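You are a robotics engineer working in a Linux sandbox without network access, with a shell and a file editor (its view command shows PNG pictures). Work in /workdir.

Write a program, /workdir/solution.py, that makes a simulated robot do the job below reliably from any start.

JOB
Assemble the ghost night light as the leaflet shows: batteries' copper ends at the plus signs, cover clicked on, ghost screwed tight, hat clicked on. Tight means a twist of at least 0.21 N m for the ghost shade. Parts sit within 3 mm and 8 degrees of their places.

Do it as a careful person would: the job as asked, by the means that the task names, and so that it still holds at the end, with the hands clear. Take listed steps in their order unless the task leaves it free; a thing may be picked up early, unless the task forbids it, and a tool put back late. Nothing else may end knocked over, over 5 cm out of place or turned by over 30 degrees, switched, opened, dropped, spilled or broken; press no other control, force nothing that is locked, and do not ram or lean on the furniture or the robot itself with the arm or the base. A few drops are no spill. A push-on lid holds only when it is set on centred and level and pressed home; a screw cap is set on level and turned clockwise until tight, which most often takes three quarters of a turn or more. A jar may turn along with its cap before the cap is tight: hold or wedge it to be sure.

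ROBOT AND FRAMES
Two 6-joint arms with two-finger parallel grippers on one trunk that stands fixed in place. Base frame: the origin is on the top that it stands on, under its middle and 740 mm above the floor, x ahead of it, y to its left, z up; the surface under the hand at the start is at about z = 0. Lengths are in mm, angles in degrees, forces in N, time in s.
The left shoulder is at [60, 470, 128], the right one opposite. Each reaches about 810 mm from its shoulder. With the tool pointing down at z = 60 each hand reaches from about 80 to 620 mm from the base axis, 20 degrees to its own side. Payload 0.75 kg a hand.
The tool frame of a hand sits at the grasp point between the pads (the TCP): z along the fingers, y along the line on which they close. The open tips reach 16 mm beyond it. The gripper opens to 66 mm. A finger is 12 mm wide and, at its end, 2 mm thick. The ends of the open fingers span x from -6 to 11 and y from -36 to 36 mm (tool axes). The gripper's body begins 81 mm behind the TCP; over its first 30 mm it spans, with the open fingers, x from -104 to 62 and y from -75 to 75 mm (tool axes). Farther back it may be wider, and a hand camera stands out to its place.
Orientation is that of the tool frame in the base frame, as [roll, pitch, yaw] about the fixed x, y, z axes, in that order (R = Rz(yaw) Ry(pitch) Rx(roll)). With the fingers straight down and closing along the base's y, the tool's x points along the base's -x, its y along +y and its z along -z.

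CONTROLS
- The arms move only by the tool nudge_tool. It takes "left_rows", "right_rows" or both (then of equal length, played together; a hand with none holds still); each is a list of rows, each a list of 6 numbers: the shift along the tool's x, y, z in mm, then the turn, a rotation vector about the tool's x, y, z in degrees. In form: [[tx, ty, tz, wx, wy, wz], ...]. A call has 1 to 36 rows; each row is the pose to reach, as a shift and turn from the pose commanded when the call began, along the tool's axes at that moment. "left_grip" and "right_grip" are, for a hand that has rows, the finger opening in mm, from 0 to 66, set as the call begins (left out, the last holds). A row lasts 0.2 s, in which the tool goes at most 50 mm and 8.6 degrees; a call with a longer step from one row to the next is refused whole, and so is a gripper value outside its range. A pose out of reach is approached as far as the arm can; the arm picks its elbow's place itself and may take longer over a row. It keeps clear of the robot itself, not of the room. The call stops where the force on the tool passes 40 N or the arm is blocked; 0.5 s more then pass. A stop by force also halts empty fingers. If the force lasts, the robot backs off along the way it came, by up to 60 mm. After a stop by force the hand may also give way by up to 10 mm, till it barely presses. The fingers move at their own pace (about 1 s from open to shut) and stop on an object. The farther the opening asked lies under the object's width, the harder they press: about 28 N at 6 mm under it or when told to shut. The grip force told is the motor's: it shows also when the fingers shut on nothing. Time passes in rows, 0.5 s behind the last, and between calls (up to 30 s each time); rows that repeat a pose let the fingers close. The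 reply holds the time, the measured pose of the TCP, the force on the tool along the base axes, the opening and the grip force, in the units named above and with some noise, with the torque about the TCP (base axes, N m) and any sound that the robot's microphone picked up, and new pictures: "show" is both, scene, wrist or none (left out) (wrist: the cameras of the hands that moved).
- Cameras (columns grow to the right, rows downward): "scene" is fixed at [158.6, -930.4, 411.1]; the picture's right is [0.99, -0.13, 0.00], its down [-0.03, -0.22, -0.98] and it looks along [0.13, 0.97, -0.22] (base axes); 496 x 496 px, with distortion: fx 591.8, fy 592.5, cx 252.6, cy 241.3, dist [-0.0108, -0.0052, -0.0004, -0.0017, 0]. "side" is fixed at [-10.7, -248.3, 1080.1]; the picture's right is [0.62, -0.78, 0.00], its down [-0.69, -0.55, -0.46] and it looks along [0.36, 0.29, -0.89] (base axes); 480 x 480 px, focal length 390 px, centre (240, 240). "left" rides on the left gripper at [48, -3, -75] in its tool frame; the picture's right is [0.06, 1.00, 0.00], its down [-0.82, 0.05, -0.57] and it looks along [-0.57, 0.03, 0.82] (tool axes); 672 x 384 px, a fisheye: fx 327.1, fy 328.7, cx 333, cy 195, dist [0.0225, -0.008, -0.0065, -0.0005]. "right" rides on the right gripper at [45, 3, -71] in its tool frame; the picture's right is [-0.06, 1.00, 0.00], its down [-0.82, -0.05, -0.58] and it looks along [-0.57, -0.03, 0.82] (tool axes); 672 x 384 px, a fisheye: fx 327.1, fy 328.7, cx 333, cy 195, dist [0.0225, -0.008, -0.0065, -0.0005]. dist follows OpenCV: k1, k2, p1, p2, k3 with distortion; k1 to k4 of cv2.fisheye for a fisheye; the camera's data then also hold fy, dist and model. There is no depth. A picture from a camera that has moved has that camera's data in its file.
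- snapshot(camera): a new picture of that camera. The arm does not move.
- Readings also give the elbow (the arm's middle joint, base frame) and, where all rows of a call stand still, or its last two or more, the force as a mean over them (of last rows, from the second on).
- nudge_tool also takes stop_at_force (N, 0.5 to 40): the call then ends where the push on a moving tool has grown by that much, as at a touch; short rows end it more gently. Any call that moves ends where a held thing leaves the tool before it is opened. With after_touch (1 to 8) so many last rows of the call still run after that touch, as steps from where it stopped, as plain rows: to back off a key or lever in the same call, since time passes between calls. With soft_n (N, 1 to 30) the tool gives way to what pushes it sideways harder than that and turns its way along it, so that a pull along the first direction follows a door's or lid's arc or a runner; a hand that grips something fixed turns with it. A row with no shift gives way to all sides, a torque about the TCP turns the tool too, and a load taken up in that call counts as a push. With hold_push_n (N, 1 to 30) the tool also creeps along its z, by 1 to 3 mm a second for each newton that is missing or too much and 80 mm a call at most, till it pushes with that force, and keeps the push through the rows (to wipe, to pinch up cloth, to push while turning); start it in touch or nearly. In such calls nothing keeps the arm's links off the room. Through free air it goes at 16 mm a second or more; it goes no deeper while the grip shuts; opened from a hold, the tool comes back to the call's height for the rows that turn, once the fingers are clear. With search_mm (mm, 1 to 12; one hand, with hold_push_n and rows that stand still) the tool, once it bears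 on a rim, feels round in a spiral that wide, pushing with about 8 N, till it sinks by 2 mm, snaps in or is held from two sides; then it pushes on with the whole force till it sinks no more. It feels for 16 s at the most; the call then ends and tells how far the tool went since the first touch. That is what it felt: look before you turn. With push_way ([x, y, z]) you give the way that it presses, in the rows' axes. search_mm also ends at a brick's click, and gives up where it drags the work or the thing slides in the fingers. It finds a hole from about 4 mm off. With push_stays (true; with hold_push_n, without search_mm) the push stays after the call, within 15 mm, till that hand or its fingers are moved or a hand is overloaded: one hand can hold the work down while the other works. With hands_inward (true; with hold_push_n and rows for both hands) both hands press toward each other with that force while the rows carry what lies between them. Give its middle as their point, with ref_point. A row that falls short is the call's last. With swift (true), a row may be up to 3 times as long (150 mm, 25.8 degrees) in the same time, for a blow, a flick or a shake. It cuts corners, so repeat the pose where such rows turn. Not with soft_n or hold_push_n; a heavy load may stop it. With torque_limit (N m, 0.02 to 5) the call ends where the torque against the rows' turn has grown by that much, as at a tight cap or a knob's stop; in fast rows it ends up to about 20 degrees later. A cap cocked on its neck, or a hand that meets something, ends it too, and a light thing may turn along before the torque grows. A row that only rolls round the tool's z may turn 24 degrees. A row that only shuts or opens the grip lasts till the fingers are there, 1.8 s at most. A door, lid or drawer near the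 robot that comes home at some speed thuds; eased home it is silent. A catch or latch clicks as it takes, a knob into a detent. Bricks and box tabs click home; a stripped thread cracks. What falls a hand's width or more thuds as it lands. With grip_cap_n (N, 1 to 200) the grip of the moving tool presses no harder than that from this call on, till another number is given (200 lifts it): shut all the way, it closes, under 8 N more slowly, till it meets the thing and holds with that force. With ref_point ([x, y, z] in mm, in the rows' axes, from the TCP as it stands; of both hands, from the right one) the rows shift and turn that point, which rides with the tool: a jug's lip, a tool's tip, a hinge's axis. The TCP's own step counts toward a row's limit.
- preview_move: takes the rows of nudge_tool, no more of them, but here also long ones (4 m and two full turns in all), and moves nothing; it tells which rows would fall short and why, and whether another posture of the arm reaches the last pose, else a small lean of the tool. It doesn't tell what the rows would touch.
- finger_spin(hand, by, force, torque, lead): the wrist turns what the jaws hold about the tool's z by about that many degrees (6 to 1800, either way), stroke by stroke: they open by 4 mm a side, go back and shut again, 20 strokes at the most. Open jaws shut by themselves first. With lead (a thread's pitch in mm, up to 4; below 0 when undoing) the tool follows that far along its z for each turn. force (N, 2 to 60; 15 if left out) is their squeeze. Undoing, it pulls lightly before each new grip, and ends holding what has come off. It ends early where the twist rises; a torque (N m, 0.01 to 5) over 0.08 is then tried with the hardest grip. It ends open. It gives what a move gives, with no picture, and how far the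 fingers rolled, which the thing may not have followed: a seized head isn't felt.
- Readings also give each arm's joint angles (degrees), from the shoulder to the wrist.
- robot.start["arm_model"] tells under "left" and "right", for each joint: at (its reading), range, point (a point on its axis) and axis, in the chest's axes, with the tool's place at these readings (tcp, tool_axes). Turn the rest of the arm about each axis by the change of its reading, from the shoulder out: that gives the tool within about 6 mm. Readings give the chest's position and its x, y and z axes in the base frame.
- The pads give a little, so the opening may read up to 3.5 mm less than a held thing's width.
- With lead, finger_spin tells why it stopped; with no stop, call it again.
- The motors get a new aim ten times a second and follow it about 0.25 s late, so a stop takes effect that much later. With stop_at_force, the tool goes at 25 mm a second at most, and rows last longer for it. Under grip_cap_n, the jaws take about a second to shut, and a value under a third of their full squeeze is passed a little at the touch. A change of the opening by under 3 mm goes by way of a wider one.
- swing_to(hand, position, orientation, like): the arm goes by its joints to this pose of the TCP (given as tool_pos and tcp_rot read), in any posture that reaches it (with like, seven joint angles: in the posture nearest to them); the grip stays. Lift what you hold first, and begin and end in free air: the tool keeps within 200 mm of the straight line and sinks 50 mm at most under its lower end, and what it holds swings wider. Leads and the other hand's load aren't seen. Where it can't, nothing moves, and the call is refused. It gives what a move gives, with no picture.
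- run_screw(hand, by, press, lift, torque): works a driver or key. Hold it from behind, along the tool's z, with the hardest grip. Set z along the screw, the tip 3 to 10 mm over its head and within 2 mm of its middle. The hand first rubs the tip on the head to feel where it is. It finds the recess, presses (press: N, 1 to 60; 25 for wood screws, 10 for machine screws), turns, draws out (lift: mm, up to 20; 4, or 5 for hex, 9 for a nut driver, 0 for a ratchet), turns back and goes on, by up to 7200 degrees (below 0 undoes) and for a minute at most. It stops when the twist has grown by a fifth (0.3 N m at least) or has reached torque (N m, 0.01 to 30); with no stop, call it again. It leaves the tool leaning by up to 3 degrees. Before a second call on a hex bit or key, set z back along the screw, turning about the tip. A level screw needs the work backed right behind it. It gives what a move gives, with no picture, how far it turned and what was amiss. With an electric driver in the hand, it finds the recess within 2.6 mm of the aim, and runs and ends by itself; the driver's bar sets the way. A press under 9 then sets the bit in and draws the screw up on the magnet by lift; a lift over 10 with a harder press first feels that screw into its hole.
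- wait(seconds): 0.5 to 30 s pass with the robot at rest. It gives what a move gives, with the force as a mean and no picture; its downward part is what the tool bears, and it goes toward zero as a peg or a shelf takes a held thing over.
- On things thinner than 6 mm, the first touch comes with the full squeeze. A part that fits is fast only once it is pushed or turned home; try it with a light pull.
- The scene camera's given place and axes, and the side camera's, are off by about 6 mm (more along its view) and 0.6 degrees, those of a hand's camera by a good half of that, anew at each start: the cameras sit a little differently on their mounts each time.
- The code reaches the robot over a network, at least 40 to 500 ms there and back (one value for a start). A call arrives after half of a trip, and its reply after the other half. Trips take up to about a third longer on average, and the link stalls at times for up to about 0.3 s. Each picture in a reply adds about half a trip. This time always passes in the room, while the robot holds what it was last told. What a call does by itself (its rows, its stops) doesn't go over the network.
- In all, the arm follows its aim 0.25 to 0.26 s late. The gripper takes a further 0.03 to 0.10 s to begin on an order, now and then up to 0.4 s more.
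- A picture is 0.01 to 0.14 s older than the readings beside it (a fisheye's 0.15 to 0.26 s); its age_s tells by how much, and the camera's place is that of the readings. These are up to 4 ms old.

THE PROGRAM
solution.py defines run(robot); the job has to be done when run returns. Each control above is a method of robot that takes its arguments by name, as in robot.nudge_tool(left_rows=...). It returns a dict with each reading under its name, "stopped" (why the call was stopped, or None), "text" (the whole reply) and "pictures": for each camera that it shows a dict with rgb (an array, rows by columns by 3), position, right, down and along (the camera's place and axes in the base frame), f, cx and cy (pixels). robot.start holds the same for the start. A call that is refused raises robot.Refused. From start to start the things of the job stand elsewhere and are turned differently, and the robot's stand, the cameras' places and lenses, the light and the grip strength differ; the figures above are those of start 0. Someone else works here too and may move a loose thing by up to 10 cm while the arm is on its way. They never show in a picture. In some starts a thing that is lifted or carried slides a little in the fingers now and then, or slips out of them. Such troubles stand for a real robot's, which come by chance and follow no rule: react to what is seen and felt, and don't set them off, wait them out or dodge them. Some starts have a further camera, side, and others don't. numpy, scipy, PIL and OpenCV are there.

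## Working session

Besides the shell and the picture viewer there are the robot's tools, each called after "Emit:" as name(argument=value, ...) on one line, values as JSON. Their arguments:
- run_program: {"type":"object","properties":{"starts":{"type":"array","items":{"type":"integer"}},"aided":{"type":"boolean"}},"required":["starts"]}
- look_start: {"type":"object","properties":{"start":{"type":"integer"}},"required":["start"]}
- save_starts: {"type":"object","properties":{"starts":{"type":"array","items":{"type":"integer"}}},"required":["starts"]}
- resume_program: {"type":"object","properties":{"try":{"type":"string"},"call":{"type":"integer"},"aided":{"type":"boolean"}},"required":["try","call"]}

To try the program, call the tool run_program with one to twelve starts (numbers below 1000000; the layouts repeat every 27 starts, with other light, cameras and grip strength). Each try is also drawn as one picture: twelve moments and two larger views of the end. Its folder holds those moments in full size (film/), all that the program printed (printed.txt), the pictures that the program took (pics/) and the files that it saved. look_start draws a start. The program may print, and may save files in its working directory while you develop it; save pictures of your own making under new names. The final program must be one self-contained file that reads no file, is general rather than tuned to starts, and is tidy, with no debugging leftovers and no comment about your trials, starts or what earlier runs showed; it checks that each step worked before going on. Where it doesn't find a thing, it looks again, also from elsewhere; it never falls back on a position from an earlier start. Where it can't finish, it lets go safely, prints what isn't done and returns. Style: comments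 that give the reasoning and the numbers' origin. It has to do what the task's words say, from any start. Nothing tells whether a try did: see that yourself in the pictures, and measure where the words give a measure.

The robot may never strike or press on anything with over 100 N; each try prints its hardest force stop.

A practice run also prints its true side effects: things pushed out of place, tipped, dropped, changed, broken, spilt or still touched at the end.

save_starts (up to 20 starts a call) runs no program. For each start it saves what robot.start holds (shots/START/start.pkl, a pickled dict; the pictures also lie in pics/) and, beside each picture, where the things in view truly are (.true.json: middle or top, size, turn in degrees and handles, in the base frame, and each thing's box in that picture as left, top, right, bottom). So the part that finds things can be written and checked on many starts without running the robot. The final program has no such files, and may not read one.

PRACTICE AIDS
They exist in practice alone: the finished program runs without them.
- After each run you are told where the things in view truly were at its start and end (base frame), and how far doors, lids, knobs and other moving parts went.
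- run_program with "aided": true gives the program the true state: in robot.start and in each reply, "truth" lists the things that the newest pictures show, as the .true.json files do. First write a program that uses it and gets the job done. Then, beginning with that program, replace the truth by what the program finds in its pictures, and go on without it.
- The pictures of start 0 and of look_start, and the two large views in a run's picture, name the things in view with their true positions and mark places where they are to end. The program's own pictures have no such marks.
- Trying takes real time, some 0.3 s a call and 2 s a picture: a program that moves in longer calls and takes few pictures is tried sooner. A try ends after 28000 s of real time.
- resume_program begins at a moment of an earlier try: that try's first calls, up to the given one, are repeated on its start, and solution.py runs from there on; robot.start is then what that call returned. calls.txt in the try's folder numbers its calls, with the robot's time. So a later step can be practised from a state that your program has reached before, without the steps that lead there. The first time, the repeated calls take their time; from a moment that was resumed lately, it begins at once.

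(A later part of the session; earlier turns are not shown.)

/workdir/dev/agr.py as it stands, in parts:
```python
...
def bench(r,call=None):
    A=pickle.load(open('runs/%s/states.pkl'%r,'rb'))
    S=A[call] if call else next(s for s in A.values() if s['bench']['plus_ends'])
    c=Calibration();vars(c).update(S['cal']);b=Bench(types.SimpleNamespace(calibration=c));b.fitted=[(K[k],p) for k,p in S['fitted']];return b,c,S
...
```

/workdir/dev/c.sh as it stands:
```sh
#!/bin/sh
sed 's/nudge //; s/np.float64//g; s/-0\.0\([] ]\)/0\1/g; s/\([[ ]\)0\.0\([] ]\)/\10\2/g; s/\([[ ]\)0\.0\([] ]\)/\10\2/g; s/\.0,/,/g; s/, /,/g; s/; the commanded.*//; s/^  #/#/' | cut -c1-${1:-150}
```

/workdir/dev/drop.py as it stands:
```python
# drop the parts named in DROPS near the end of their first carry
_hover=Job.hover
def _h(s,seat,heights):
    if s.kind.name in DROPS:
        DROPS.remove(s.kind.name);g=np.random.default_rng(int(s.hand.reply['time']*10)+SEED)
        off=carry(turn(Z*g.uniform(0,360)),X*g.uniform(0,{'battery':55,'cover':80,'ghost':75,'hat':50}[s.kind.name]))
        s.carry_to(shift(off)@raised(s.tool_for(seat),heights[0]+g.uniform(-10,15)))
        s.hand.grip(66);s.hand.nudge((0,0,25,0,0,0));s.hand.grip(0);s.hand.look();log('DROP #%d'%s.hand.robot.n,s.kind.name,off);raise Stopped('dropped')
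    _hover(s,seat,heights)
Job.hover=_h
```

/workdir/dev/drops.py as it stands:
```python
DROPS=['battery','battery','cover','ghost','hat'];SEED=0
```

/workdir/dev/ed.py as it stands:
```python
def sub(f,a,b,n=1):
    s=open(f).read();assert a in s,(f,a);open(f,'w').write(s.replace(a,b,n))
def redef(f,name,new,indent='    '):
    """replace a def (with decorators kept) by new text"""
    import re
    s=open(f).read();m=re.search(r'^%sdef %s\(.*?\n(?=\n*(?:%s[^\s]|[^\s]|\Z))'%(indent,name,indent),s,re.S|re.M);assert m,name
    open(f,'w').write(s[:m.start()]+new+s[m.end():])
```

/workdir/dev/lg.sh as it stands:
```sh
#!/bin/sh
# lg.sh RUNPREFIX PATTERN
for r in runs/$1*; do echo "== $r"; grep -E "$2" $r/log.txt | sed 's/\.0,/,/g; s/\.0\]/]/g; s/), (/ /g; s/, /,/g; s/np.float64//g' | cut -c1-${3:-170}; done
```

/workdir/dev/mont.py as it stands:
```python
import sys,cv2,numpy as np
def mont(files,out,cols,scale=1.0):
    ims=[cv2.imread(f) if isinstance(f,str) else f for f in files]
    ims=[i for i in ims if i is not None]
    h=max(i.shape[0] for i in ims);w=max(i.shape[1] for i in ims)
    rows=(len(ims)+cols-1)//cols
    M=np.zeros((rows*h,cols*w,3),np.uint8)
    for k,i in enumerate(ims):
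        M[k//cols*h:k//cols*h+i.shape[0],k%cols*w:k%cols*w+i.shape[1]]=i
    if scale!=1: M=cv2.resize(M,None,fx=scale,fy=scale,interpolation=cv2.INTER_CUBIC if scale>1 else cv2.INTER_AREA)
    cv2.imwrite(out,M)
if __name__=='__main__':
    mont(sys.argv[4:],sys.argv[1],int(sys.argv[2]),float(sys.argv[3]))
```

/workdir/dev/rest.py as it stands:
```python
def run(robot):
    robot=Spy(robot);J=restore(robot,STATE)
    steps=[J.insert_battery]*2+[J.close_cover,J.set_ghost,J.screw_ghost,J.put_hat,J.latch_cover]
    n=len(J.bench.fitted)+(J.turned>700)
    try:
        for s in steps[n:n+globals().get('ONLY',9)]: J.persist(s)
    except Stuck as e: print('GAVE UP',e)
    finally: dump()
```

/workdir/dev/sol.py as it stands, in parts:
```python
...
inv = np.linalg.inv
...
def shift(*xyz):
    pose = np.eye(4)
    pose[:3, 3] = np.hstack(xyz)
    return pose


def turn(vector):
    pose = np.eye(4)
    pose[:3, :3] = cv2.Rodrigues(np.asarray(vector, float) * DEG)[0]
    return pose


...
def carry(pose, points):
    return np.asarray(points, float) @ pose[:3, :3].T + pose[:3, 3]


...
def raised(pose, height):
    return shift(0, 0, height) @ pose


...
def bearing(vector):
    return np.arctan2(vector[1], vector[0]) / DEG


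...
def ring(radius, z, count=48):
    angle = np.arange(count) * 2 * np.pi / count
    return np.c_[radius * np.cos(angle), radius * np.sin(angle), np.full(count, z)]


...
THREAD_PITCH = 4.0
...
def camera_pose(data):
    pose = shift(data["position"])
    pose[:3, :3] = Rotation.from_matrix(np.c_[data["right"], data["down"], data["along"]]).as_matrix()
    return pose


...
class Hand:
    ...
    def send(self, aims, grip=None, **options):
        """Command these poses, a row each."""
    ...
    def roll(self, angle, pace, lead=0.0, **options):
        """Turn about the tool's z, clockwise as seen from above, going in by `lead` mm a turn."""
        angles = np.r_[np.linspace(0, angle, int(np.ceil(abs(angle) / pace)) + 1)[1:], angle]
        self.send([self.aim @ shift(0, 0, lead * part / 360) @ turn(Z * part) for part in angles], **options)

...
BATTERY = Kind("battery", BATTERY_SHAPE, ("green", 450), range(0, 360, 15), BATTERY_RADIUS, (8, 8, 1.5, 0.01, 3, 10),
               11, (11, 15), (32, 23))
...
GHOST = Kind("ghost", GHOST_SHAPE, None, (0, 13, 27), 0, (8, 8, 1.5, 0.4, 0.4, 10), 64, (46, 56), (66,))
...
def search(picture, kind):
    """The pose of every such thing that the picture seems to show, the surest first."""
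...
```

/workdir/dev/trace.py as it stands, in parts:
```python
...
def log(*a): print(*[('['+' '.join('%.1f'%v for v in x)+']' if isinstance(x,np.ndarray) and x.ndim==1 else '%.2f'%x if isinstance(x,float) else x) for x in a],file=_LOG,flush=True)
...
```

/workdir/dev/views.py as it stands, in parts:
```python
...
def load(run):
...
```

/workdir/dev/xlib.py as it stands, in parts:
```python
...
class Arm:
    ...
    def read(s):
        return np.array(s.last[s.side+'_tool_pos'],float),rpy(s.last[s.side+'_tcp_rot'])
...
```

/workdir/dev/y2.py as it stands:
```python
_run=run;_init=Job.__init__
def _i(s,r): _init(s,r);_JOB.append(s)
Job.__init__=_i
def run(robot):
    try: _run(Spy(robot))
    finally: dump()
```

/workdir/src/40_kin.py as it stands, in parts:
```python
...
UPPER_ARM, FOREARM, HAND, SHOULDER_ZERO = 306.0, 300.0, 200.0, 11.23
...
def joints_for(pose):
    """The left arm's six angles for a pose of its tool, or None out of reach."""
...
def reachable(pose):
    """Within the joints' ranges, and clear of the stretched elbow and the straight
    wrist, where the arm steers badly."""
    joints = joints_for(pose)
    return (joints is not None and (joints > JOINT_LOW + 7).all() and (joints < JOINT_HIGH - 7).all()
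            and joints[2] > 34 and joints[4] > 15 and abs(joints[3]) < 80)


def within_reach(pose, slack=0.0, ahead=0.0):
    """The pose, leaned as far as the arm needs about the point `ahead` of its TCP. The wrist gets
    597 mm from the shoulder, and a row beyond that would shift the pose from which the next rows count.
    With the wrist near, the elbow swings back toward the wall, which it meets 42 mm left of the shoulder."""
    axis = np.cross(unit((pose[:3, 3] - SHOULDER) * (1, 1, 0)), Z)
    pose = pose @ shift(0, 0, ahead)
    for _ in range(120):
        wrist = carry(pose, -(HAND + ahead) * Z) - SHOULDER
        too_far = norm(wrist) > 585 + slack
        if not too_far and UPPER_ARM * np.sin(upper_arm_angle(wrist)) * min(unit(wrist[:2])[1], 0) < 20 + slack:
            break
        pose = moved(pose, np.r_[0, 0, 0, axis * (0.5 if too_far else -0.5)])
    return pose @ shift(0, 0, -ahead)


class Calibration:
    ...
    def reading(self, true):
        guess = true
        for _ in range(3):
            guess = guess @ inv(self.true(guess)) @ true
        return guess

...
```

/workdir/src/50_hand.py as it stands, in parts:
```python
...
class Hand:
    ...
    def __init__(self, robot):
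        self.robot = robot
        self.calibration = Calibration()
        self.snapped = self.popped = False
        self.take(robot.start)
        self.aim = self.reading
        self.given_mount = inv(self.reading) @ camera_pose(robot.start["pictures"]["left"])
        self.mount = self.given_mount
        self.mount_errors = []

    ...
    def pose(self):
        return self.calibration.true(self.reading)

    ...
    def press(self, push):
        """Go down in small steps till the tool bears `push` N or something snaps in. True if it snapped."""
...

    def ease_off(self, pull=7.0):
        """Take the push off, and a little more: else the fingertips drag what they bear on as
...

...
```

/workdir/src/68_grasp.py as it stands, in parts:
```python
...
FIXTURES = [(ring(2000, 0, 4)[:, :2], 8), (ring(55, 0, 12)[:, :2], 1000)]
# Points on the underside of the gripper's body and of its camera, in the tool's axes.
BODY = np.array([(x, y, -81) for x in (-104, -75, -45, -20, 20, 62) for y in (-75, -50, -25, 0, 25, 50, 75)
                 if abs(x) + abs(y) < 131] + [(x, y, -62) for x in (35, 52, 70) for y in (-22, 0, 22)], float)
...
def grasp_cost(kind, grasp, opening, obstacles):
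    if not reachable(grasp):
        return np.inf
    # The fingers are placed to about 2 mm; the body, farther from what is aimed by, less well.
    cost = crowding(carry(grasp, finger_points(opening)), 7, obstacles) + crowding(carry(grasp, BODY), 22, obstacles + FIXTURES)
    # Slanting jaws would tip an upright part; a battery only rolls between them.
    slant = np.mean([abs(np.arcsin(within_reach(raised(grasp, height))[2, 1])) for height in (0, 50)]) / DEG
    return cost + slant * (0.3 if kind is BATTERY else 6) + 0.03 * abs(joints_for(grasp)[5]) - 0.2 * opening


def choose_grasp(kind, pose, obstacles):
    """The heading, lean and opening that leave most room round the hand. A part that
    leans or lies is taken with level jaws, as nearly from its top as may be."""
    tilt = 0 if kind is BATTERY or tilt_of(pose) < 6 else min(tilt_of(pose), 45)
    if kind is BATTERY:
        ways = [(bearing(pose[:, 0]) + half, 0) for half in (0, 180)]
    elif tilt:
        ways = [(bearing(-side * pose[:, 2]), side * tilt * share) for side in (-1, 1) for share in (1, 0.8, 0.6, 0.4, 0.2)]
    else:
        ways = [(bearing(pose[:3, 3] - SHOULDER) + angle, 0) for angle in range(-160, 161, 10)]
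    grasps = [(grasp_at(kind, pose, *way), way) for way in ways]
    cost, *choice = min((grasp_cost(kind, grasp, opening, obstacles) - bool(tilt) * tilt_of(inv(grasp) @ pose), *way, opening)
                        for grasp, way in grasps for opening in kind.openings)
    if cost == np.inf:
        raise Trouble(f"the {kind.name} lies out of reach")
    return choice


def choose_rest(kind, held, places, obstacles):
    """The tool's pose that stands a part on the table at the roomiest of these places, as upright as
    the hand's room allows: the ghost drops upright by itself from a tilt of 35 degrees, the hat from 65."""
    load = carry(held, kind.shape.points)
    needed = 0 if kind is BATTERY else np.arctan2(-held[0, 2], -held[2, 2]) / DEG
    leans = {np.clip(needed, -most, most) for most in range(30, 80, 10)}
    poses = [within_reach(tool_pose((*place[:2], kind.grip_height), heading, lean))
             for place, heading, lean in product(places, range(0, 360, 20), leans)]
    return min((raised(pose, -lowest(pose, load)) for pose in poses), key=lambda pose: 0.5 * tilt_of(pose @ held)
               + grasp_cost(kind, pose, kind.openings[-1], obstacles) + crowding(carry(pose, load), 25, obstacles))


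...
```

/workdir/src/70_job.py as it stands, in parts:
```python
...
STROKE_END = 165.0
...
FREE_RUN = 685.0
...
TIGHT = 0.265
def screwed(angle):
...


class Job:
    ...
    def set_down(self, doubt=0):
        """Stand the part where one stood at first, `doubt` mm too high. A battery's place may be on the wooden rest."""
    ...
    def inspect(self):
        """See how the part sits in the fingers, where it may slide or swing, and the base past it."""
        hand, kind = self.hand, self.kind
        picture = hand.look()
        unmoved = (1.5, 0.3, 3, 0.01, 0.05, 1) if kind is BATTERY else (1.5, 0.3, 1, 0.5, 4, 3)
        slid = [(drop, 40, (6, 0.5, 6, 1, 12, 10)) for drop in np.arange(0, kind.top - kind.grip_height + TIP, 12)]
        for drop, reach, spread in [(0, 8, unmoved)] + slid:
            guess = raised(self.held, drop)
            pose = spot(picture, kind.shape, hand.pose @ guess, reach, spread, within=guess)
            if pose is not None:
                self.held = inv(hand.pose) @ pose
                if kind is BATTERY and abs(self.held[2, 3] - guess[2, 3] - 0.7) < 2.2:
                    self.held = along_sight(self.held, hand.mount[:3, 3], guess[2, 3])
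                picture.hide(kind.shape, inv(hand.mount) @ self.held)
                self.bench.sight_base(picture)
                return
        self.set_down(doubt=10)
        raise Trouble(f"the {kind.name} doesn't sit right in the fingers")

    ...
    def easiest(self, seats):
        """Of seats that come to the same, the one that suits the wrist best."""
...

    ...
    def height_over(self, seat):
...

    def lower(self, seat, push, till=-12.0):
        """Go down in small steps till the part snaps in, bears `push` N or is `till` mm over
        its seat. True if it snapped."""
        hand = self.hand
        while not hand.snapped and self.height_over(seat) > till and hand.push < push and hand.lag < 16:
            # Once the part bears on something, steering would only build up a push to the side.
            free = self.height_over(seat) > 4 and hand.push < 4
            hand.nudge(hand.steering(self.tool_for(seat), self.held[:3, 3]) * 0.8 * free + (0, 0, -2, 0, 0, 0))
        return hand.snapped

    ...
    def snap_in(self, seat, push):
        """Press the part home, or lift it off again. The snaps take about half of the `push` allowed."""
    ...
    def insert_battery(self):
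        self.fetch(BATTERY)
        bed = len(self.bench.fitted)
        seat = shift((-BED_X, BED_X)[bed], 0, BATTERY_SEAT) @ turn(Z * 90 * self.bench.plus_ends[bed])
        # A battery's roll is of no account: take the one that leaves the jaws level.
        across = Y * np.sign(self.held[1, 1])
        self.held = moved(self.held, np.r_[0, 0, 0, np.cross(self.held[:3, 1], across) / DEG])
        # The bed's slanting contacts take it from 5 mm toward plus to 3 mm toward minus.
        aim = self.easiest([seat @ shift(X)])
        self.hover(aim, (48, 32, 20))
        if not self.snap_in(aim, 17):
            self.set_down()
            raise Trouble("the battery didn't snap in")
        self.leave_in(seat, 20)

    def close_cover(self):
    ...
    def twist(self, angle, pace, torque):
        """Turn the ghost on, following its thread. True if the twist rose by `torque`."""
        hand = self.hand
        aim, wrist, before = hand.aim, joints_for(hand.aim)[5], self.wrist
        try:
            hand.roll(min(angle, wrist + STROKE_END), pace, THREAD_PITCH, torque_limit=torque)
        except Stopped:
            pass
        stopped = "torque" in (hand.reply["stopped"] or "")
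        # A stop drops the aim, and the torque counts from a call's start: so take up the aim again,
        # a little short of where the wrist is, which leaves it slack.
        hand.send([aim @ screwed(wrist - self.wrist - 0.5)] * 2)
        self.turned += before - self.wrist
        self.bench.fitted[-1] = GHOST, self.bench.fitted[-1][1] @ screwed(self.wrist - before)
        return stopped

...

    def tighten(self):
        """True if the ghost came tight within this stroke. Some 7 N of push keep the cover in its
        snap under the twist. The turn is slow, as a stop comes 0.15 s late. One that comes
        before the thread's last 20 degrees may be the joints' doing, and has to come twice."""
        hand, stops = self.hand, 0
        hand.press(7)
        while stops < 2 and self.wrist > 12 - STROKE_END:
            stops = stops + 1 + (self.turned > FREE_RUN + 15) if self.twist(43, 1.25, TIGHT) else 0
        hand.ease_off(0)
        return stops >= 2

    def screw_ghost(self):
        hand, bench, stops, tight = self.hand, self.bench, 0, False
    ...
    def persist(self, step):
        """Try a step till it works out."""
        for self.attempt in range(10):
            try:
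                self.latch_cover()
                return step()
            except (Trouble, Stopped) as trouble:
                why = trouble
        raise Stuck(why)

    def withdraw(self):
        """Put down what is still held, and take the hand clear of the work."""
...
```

```bash
cd /workdir && cat > dev/tight.py <<'EOF'
from t import *
import re
for r in sorted(glob.glob('runs/%s*'%sys.argv[1])):
    L=open(r+'/log.txt').read().split('\n')
    mz=lambda k:eval(re.search(r'M (\[.*?\])',k).group(1))[2]
    for i,k in enumerate(L):
        if re.search(r"'torque_limit': 0\.2",k):
            free=[mz(x) for x in L[:i] if "'torque_limit': 0.15" in x]
            prev=[x for x in L[:i] if x.startswith('twist')][-1]
            row=re.search(r'row (\d+)',k)
            a=lambda s:float(re.search(r'(?:True|False) ([\d.]+) \[',s).group(1))
            n=next(x for x in L[i:] if x.startswith('twist'))
            print(r[5:],'free',free,'before',[mz(x) for x in L[i-4:i] if ' M [' in x],'from %.0f to %.0f'%(a(prev),a(n)),'row',row and row.group(1),'pop' in k)
EOF
./py dev/tight.py 04[05]; ./py dev/tight.py 03[5-9]; grep -hoE "out of reach.*" runs/0[0-2]*/log.txt | sed 's/[0-9.]\+/N/g' | sort | uniq -c | sort -rn | head -5 | cut -c1-220
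```

```text
040_start30 free [14, 5, 7, 9, 15] before [-12, -15, -6, -9] from 684 to 713 row 27 False
040_start31 free [4, 4, 3, -1, 5] before [7, 7, 4, -1] from 684 to 713 row 26 False
040_start32 free [8, 14, 13, 10, 11] before [6, -8, -4, -3] from 684 to 711 row 24 False
040_start33 free [10, 12, 5, 8, 6] before [6, 7, 2, 2] from 685 to 711 row 24 False
040_start34 free [8, 4, 5, 1, 13] before [2, -3, -1, -3] from 684 to 708 row 22 False
040_start35 free [11, 13, 6, 11, 13] before [-2, -1, 1, -2] from 684 to 710 row 24 False
040_start36 free [5, 8, 4, 5, 12] before [0, 0, 3, -1] from 684 to 713 row 26 False
040_start37 free [6, 7, 12, 13, 12] before [-1, 3, 2, 4] from 684 to 712 row 25 False
045_start38 free [9, 10, 5, 4, 6] before [-8, -5, -7, 0] from 684 to 713 row 26 False
045_start39 free [14, 6, 14, 14, 11] before [1, 1, 5, 11] from 684 to 721 row 34 True
045_start40 free [12, 5, 12, 6, 7] before [3, 4, 8, 4] from 684 to 722 row 34 True
045_start41 free [4, 0, 12, 11, 15] before [1, 1, 3, 2] from 685 to 709 row 22 False
045_start42 free [7, 5, 7, 11, 6] before [11, 0, -1, 1] from 684 to 711 row 24 False
045_start43 free [10, 11, 8, 7, 2] before [-1, -2, 2, -2] from 684 to 712 row 25 False
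045_start44 free [2, 2, 2, 4, 12] before [4, -2, -3, -3] from 684 to 711 row 24 False
045_start46 free [11, 9, 7, 10, 11] before [-9, -5, -3, -8] from 684 to 710 row 24 False
045_start47 free [4, 10, 9, 6, 13] before [1, 4, -4, -9] from 684 to 709 row 24 False
035_start21 free [9, 9, 14, 13, 8] before [-2, 1, 1, 1] from 684 to 708 row 23 False
035_start24 free [11, 2, 5, 5, 9] before [4, 4, 3, 3] from 684 to 711 row 24 False
035_start25 free [8, 9, 11, 2, 5] before [7, -2, -2, 1] from 684 to 709 row 24 False
037_start22 free [8, 7, 3, 8, 7] before [5, -1, 3, -7] from 684 to 716 row 27 False
      3 out of reach, approached as far as the arm can': 'row N (row N: the arm is stretched; short by N mm and N degrees)'}
      3 out of reach, approached as far as the arm can': 'row N (row N: joint N at its end (N is at the shoulder); short by N mm and N degrees)'}
```

```bash
cd /workdir && for s in 47 45 44; do echo == $s; grep -E "^(FETCHED|held|LOWER|TRI|CHECKED|base|spot)" runs/045_start$s/log.txt | awk '/^FETCHED cover/{exit} {print}' | grep -E -B1 "^(FETCHED|held|LOWER|CHECKED)" | grep -v '^--' | dev/c.sh 110; done | head -90
```

```text
== 47
spot 15 BATTERY [0.2 0.3 -0.6 0 0 0] z 6.58 m 0.77 s 1.00 
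FETCHED battery [0.3 0 -12.7 -0.1 -0.1 0] []
base 16 True [-0.1 -0.4 0 0 0 0.2] 0.97 0.48
held [0.2 0.2 -12.7 0 -0.1 -0.2] [340.4 181.2 65.3] []
base 17 True [-0.1 -0.2 0 0 0 0.2] 0.95 0.41
held [-0.8 0.4 -10.9 0 -0.1 -0.6] [346.1 179.3 54.1] []
LOWER battery False [1.0 -1.7 30.4 -0.2 0.1 0.1] []
spot 25 BATTERY [0.5 -0.5 -1.1 0 0 0.1] z 6.09 m 0.78 s 1.00 
FETCHED battery [0.6 0 -11.8 0.3 0.1 0] []
base 26 True [-0.5 -0.1 0 0 0 0.2] 0.96 0.48
held [-0.2 0.3 -11.8 0 0.1 -0.6] [340.4 181.2 65.1] []
base 27 True [-0.6 0.2 0 0 0 0.1] 0.97 0.41
held [-1.0 0.3 -10.2 0 0.1 -0.3] [345.6 179.4 54.1] []
LOWER battery False [2.3 -0.7 29.8 -0.1 0.4 -0.4] []
spot 35 BATTERY [-0.4 0.6 1.3 0 0 0.1] z 8.52 m 0.72 s 1.00 
FETCHED battery [0.6 0 -11.0 0.5 -0.2 0] []
base 36 True [-0.2 0.1 0 0 0 0.1] 0.96 0.48
held [-1.7 0.2 -9.2 0 -0.2 -0.3] [340.2 184.3 66.4] []
base 37 True [-0.4 0.2 0 0 0 0] 0.88 0.37
held [-1.6 0.3 -9.2 0 -0.2 -0.1] [344.0 178.2 52.5] []
LOWER battery True [1.8 0.9 -1.3 -0.4 0.3 -0.1] []
spot 38 BATTERY [0 -1.1 0 0 0 1.5] z 16.49 m 0.73 s 1.00 
CHECKED battery []
spot 44 BATTERY [0.3 0.2 0.1 0 0 0] z 7.27 m 0.84 s 1.00 
FETCHED battery [-0.1 0 -10.8 -0.1 -0.1 -180.0] []
base 45 True [-0.1 0.5 0 0 0 0] 0.96 0.50
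held [-0.8 0.1 -10.8 -0.1 0 -179.1] [371.0 183.6 64.8] []
base 46 True [-0.1 0.3 0 0 0 -0.1] 0.96 0.48
held [-0.9 0.3 -10.8 -0.1 0 -178.5] [373.6 179.7 52.5] []
LOWER battery True [0.8 -0.9 1.0 0.2 0.1 -0.2] []
spot 47 BATTERY [-0.5 1.4 0 0 0 -1.3] z 16.49 m 0.78 s 1.00 
CHECKED battery []
== 45
spot 15 BATTERY [0 -0.3 -0.1 0 0 0.3] z 7.06 m 0.82 s 1.00 
FETCHED battery [0.4 0 -10.8 -0.4 0.1 0] []
base 16 True [0 -0.2 0 0 0 0.2] 0.97 0.44
held [-0.3 0.2 -9.3 0 0.1 -0.2] [353.7 187.5 57.1] []
base 17 True [-0.1 0 0 0 0 0.2] 0.98 0.44
held [-0.3 0.2 -9.3 0 0.1 -0.1] [352.2 186.5 48.8] []
LOWER battery True [-0.3 1.2 1.7 -0.9 -1.1 -0.3] []
spot 18 BATTERY [0.9 -2.0 0 0 0 1.3] z 16.50 m 0.77 s 1.00 
CHECKED battery []
spot 24 BATTERY [-0.3 0 0.7 0 0 0.1] z 7.92 m 0.66 s 1.00 
FETCHED battery [-0.2 0 -10.9 -0.2 0.3 180.0] []
base 25 True [0.1 -0.4 0 0 0 -0.1] 0.99 0.47
held [0.8 0.1 -10.9 -0.1 0 179.9] [381.7 185.9 53.9] []
base 26 True [0 -0.3 0 0 0 0] 0.97 0.46
held [0.9 0.1 -10.9 0.1 0 -179.9] [382.0 186.1 48.8] []
LOWER battery False [1.1 -0.7 29.2 -1.2 -0.5 0.7] []
spot 34 BATTERY [0.1 0.1 -0.5 0 0 -0.4] z 6.73 m 0.77 s 1.00 
FETCHED battery [-0.4 0 -12.5 -0.9 0 -180.0] []
base 35 True [0.1 -0.3 0 0 0 -0.2] 0.99 0.48
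held [0.7 0 -12.5 -0.9 0 -180.0] [381.8 186.1 54.5] []
base 36 True [0 -0.2 0 0 0 -0.1] 0.96 0.47
held [0.6 -0.1 -12.5 0.9 0 179.9] [382.1 186.2 49.1] []
LOWER battery True [0.4 2.5 0.3 -1.6 -0.5 0.2] []
spot 37 BATTERY [0.6 0.9 0 0 0 0.9] z 16.50 m 0.81 s 1.00 
CHECKED battery []
== 44
spot 15 BATTERY [0 -0.4 -0.7 0 0 -0.1] z 6.52 m 0.82 s 1.00 
FETCHED battery [0.6 0 -11.9 0.5 0.1 0] []
base 16 True [0 -0.4 0 0 0 0.1] 0.92 0.50
held [0 0.2 -11.9 0 0.1 -0.3] [348.7 188.8 63.4] []
base 17 True [0 -0.4 0 0 0 0.2] 0.96 0.48
held [-0.9 0.2 -10.1 0 0.1 -0.3] [353.4 185.8 54.1] []
LOWER battery True [1.7 -0.3 0.4 -0.9 -0.2 0] []
spot 18 BATTERY [-0.4 -1.3 0 0 0 1.6] z 16.49 m 0.77 s 1.00 
CHECKED battery []
spot 24 BATTERY [-0.5 0.4 0.7 0 0 0.1] z 7.92 m 0.74 s 1.00 
FETCHED battery [-0.3 0 -9.9 0.6 0.4 0] []
base 25 True [-0.5 -0.8 0 0 0 0.1] 0.97 0.49
held [-2.3 0.1 -7.2 0 0.4 -0.6] [378.4 190.2 67.1] []
base 26 True [-0.4 -0.9 0 0 0 0.1] 0.98 0.46
held [-2.5 0.1 -7.2 0 0.4 -0.2] [383.1 184.5 51.1] []
LOWER battery False [2.9 0 31.8 -0.4 0.2 0.4] []
spot 34 BATTERY [0.1 -0.1 0.7 0 0 -0.3] z 7.86 m 0.82 s 1.00 
FETCHED battery [0.5 0 -10.5 0.6 0 0] []
base 35 True [-0.4 0 0 0 0 0] 0.96 0.49
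held [-2.2 0.1 -7.2 0 0 -0.5] [377.5 190.7 67.5] []
base 36 True [-0.4 -0.1 0 0 0 0] 0.98 0.46
held [-2.2 0.1 -7.2 0 0 -0.3] [382.5 184.9 52.0] []
LOWER battery True [2.4 -0.1 -0.5 -1.1 -0.3 -0.2] []
spot 37 BATTERY [1.4 -1.5 0 0 0 1.3] z 16.50 m 0.78 s 1.00 
CHECKED battery []
```

```bash
cd /workdir && cat > /tmp/m.py <<'EOF'
from t import *
from PIL import Image
ims=[]
for s in range(27):
    f=glob.glob('shots/%d/pics/*scene.png'%s)[0];ims.append(np.array(Image.open(f).convert('RGB').resize((170,170))))
Image.fromarray(np.vstack([np.hstack(ims[i:i+9]) for i in (0,9,18)])).save('pics/m.png')
EOF
./py /tmp/m.py
```

```text
(no output)
```

View /workdir/pics/m.png

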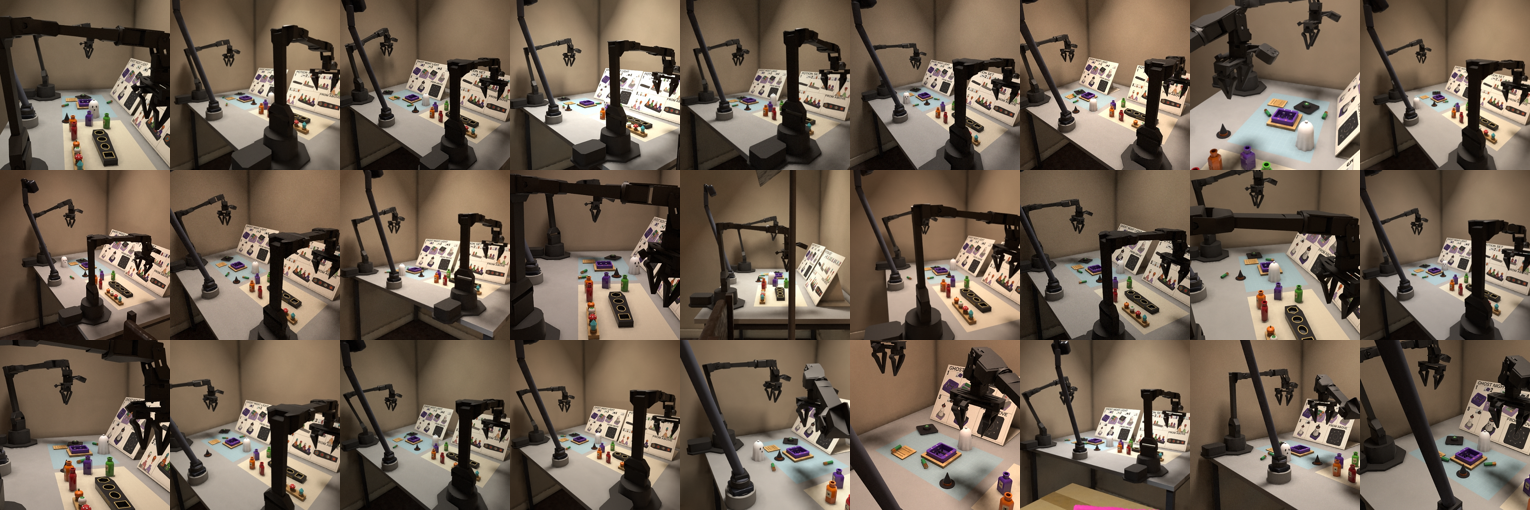

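```bash
cd /workdir && cat > /tmp/m.py <<'EOF'
from t import *
from PIL import Image
import json
ims=[]
for s in (7,16,23):
    f=glob.glob('shots/%d/pics/*scene.png'%s)[0];im=np.array(Image.open(f).convert('RGB'))
    c=pickle.load(open('shots/%d/start.pkl'%s,'rb'))['pictures']['scene'];T=inv(camera_pose(c))
    for y,col in((520,(255,0,0)),(560,(0,255,0)),(600,(0,0,255)),(640,(255,255,0))):
        for x in range(100,700,40):
            p=carry(T,(x,y,0));u=p[:2]/p[2]*c['f']+(c['cx'],c['cy']);cv2.circle(im,tuple(int(v) for v in u),1,col,-1)
    h=im.shape[0];ims.append(cv2.resize(im[h//4:h*3//4],(500,250)))
Image.fromarray(np.hstack(ims)).save('pics/m.png')
EOF
./py /tmp/m.py
```

```text
(no output)
```

View /workdir/pics/m.png

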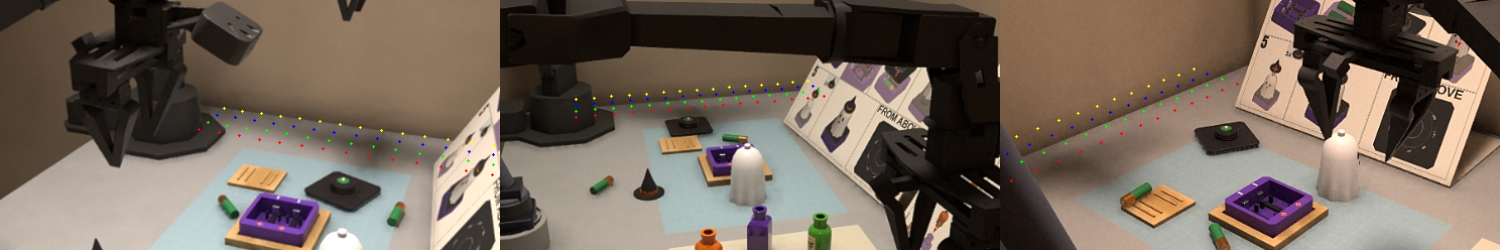

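```bash
cd /workdir && cat > /tmp/e.py <<'EOF'
from ed import *
f='src/68_grasp.py'
sub(f,'''# Points on the underside''','''# The room's wall runs along the table just left of the shoulder.
WALL_Y = 595.0
# Points on the underside''')
sub(f,'''    if not reachable(grasp):
        return np.inf
''','''    # The hand comes in along its z from 95 mm back; its wrist is about 70 mm thick.
    sweep = np.vstack([BODY, BODY - 95 * Z, ring(35, -HAND - 95, 8)])
    if not reachable(grasp) or carry(grasp, sweep)[:, 1].max() > WALL_Y:
        return np.inf
''')
sub(f,'''        ways = [(bearing(-side * pose[:, 2]), side * tilt * share) for side in (-1, 1) for share in (1, 0.8, 0.6, 0.4, 0.2)]
''','''        ways = [(bearing(-side * pose[:, 2]), side * tilt * share)
                for side in (-1, 1) for share in (1, 0.8, 0.6, 0.4, 0.2, -0.1, -0.4, -0.7, -1)]
''')
sub(f,'''    leans = {np.clip(needed, -most, most) for most in range(30, 80, 10)}
''','''    leans = {np.clip(needed, -most, most) for most in range(30, 80, 10)}
    if abs(needed) > 110:
        # No lean will do: lay it on its side, to be taken from a better way.
        leans = [needed - np.copysign(96, needed)]
''')
f='src/40_kin.py'
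sub(f,'''    return pose @ shift(0, 0, -ahead)
''','''    pose = pose @ shift(0, 0, -ahead)
    joints = joints_for(pose)
    return pose if joints is None else pose @ turn(Z * (joints[5] - np.clip(joints[5], -173, 173)))
''')
sub(f,'''    """The pose, leaned as far as the arm needs about the point `ahead` of its TCP. The wrist gets
    597 mm from the shoulder, and a row beyond that would shift the pose from which the next rows count.
    With the wrist near, the elbow swings back toward the wall, which it meets 42 mm left of the shoulder."""''','''    """The pose, leaned about the point `ahead` of its TCP and rolled as far as the arm needs: a row out
    of reach would shift the pose from which the next rows count. The wrist gets 597 mm from the shoulder.
    With the wrist near, the elbow swings back toward the wall, which it meets 42 mm left of the shoulder."""''')
f='src/50_hand.py'
sub(f,'''        self.snapped = self.popped = False
''','''        self.snapped = self.popped = False
        self.knocks = 0
''')
sub(f,'''                self.aim = self.reading
                raise Stopped''','''                self.aim = self.reading
                self.knocks += "force" in self.reply["stopped"] or "blocked" in self.reply["stopped"]
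                raise Stopped''')
f='src/70_job.py'
sub(f,'''        """Try a step till it works out."""''','''        """Try a step till it works out, but don't keep running into something."""''')
sub(f,'''                why = trouble
''','''                why = trouble
            if self.hand.knocks > 2:
                break
''')
sub(f,'''        stopped = "torque" in (hand.reply["stopped"] or "")
''','''        # The last joint's friction adds up to 0.08 N m to the reading.
        risen = "torque" in (hand.reply["stopped"] or "") or hand.reply["left_moment"][2] > torque + 0.08
''')
sub(f,'''screwed(self.wrist - before)
        return stopped''','''screwed(self.wrist - before)
        return risen''')
sub(f,'''True if the twist rose by `torque`.''','''True if the twist rose to `torque`.''')
redef(f,'tighten','''    def tighten(self):
        """True if the ghost came tight within this stroke. Some 7 N of push keep the cover in its
        snap under the twist. The turn is slow, as a stop comes 0.15 s late, and past where it is due
        it goes in short steps. A rise 15 degrees before that may be the joints' doing, and has to come twice."""
        hand, rises = self.hand, 0
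        hand.press(7)
        while rises < 2 and self.wrist > 12 - STROKE_END:
            risen = self.twist(np.clip(FREE_RUN + 32 - self.turned, 10, 43), 1.25, TIGHT)
            rises = rises + 1 + (self.turned > FREE_RUN + 15) if risen else 0
        hand.ease_off(0)
        return rises >= 2
''')
sub(f,'''                if kind is BATTERY and abs(self.held[2, 3] - guess[2, 3] - 0.7) < 2.2:
''','''                # With a blurry camera a battery looks up to 4 mm nearer than it is.
                if kind is BATTERY and -4.5 < self.held[2, 3] - guess[2, 3] < 3:
''')
sub(f,'''            # Once the part bears on something, steering would only build up a push to the side.
            free = self.height_over(seat) > 4 and hand.push < 4
''','''            # Once the part bears on something, steering would only build up a push to the side.
            # A battery brushes its contacts with up to 7 N.
            free = self.height_over(seat) > 4 and hand.push < (8 if self.kind is BATTERY else 4)
''')
sub(f,'''        # The bed's slanting contacts take it from 5 mm toward plus to 3 mm toward minus.
        aim = self.easiest([seat @ shift(X)])
''','''        # The bed's slanting contacts take it from 3 mm toward plus to 2 mm toward minus: each try aims anew.
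        aim = self.easiest([seat @ shift(X * (0.6, -1, 2)[self.attempt % 3])])
''')
sub(f,'''        if not self.snap_in(aim, 17):
            self.set_down()
''','''        if not self.snap_in(aim, 17):
            # If it is held too deep, the fingertips reach the floor first: so every other try takes it afresh.
            if self.attempt % 2:
                self.set_down()
''')
EOF
./py /tmp/e.py && ./py dev/mkstate.py 045_start45 266 && dev/build.sh dev/trace.py dev/state.py dev/rest.py dev/only.py
```

```text
(no output)
```

Emit:
resume_program(try="045_start45", call=266, aided=true)

```text
start 45: the program ran to its end; ended at 723 s after 105 calls; force stops 0; side effects: none; picture: runs/046_start45/film.png
truly, at the start (base frame, mm): green battery middle [488.0, 315.0, 7.0], turned -58.0 degrees; green battery middle [344.0, 42.0, 7.0], turned -150.0 degrees; bulb cover middle [374.0, 355.0, 11.0], turned -104.0 degrees; ghost shade middle [483.0, 157.0, 48.0], turned 56.0 degrees; witch hat middle [265.0, -41.0, 23.0], turned 128.0 degrees; square potion bottle middle [341.0, -92.0, 35.0], turned -115.0 degrees; six-sided potion bottle middle [261.0, -137.0, 35.0], turned -75.0 degrees; round potion bottle middle [416.0, -132.0, 35.0], turned -70.0 degrees; oval potion bottle middle [261.0, -212.0, 35.0], turned -110.0 degrees; night light base middle [361.0, 183.0, 15.0], turned -90.0 degrees; potion stand middle [366.0, -297.0, 10.0], turned -90.0 degrees; pumpkin stopper middle [261.0, -315.0, 26.0], turned -90.0 degrees; leaflet middle [668.0, 221.0, 133.0], turned -89.0 degrees; eyeball stopper middle [261.0, -360.0, 25.0], turned -90.0 degrees
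truly, at the end (base frame, mm): green battery middle [346.0, 184.0, 17.0], turned -90.0 degrees; green battery middle [376.0, 184.0, 17.0], turned -90.0 degrees; bulb cover middle [360.0, 184.0, 36.0], turned -90.0 degrees; ghost shade middle [360.0, 184.0, 90.0], turned 0.0 degrees; witch hat middle [265.0, -41.0, 23.0], turned 128.0 degrees; night light base middle [360.0, 184.0, 15.0], turned -90.0 degrees; eyeball stopper middle [261.0, -360.0, 25.0], turned -90.0 degrees; pumpkin stopper middle [261.0, -315.0, 26.0], turned -90.0 degrees; potion stand middle [366.0, -297.0, 10.0], turned -90.0 degrees; oval potion bottle middle [261.0, -212.0, 35.0], turned -110.0 degrees; square potion bottle middle [341.0, -92.0, 35.0], turned -115.0 degrees; leaflet middle [668.0, 221.0, 133.0], turned -89.0 degrees; round potion bottle middle [416.0, -132.0, 35.0], turned -70.0 degrees; six-sided potion bottle middle [261.0, -137.0, 35.0], turned -75.0 degrees; leaflet middle [645.0, -297.0, 133.0], turned -90.0 degrees
```

```bash
cd /workdir && dev/lg.sh 046 'TROUBLE|LOCATE|UNSEEN|pop|REST|GRASP|FETCHED|spot|CHECK' 150
```

```text
== runs/046_start45
LOCATE #24 ghost [460.7 566.9 20.4] t101 a91 [([453,550,27],-4,95)]
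GRASP ghost [-89.4 -45.0 66] cost 127.32
spot 11 GHOST_SIDE [-8.4 -6.9 3.0 1.0 -0.1 -0.8] z 33.41 m 0.60 s 1.00 
spot 12 GHOST_SIDE [3.1 -2.8 -0.2 2.7 0.4 2.1] z 33.25 m 0.56 s 1.00 
FETCHED ghost [37.8 0.0 52.5 169.9 -2.0 -58.1] [([453,551,26],-14,95)]
REST ghost [378.3 358.3 23.3] tool tilt 46 part tilt 96 [-6.0 12.6 132.6 63.9 53.4 45.2]
TROUBLE in set_ghost the ghost can't be brought to its place as it is held
LOCATE #53 ghost [375.3 374.6 28.6] t97 a-78 [([371,370,27],175,95)]
GRASP ghost [102.3 45.0 66] cost -2.35
spot 15 GHOST_SIDE [-1.4 1.3 -1.5 -0.2 -0.0 -0.1] z 33.52 m 0.84 s 1.00 
spot 16 GHOST_SIDE [-0.1 0.4 -0.6 -0.5 -0.1 -0.3] z 32.91 m 0.70 s 1.00 
FETCHED ghost [49.2 0.0 -41.4 77.4 -0.2 -162.3] [([370,371,27],178,94)]
REST ghost [378.3 358.3 64.3] tool tilt 51 part tilt 0 [46.7 7.1 132.5 -64.3 59.5 -48.7]
TROUBLE in set_ghost the ghost can't be brought to its place as it is held
LOCATE #75 ghost [381.9 359.7 50.2] t1 a-156 [([377,355,48],24,0)]
GRASP ghost [-19.0 0.0 66] cost -13.20
spot 19 GHOST [0.0 0.2 -1.9 -0.3 -0.3 0.5] z 0.09 m 0.77 s 1.00 
spot 20 GHOST [0.2 0.0 -0.6 0.2 0.0 0.4] z -0.49 m 0.88 s 1.00 
spot 21 GHOST [-0.3 -0.1 1.2 -0.1 0.2 0.3] z 0.69 m 0.81 s 1.00 
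spot 22 GHOST [-0.0 0.3 0.1 -0.1 0.0 -0.3] z 0.79 m 0.73 s 1.00 
FETCHED ghost [0.7 0.0 -63.6 -0.3 -0.8 43.6] [([377,356,48],24,0)]
spot 23 GHOST [-0.3 0.1 0.5 -0.1 0.2 0.2] z 90.06 m 0.78 s 0.79 
spot 24 GHOST [-0.0 -0.0 -0.1 0.1 0.2 -0.2] z 74.91 m 0.80 s 0.78 
spot 25 GHOST [0.1 0.6 0.0 0.0 -0.0 0.9] z 42.00 m 0.78 s 1.00 
CHECKED ghost [([360,184,90],0,0)]
```

```bash
cd /workdir && cat > /tmp/e.py <<'EOF'
from ed import *
f='src/70_job.py'
redef(f,'twist','''    def twist(self, angle, pace, torque):
        """Turn the ghost on, following its thread. True if the twist rose to `torque`."""
        hand = self.hand
        height, before = hand.aim[2, 3], self.wrist
        with suppress(Stopped):
            hand.roll(min(angle, joints_for(hand.aim)[5] + STROKE_END), pace, THREAD_PITCH, torque_limit=torque)
        # The last joint's friction adds up to 0.08 N m to the reading.
        risen = "torque" in (hand.reply["stopped"] or "") or hand.reply["left_moment"][2] > torque + 0.08
        # The torque counts from a call's start, so leave the wrist slack. A stop also drops the push: renew it.
        slack = hand.aim @ turn(Z * (joints_for(hand.aim)[5] - self.wrist - 0.5))
        hand.send([raised(slack, height - slack[2, 3] - THREAD_PITCH * (before - self.wrist) / 360)] * 2)
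        self.turned += before - self.wrist
        self.bench.fitted[-1] = GHOST, self.bench.fitted[-1][1] @ screwed(self.wrist - before)
        return risen
''')
EOF
./py /tmp/e.py && echo "DROPS=['battery','battery','cover','cover','ghost','hat'];SEED=1" > dev/drops.py && dev/build.sh dev/trace.py dev/y2.py dev/drop.py dev/drops.py
```

```text
(no output)
```

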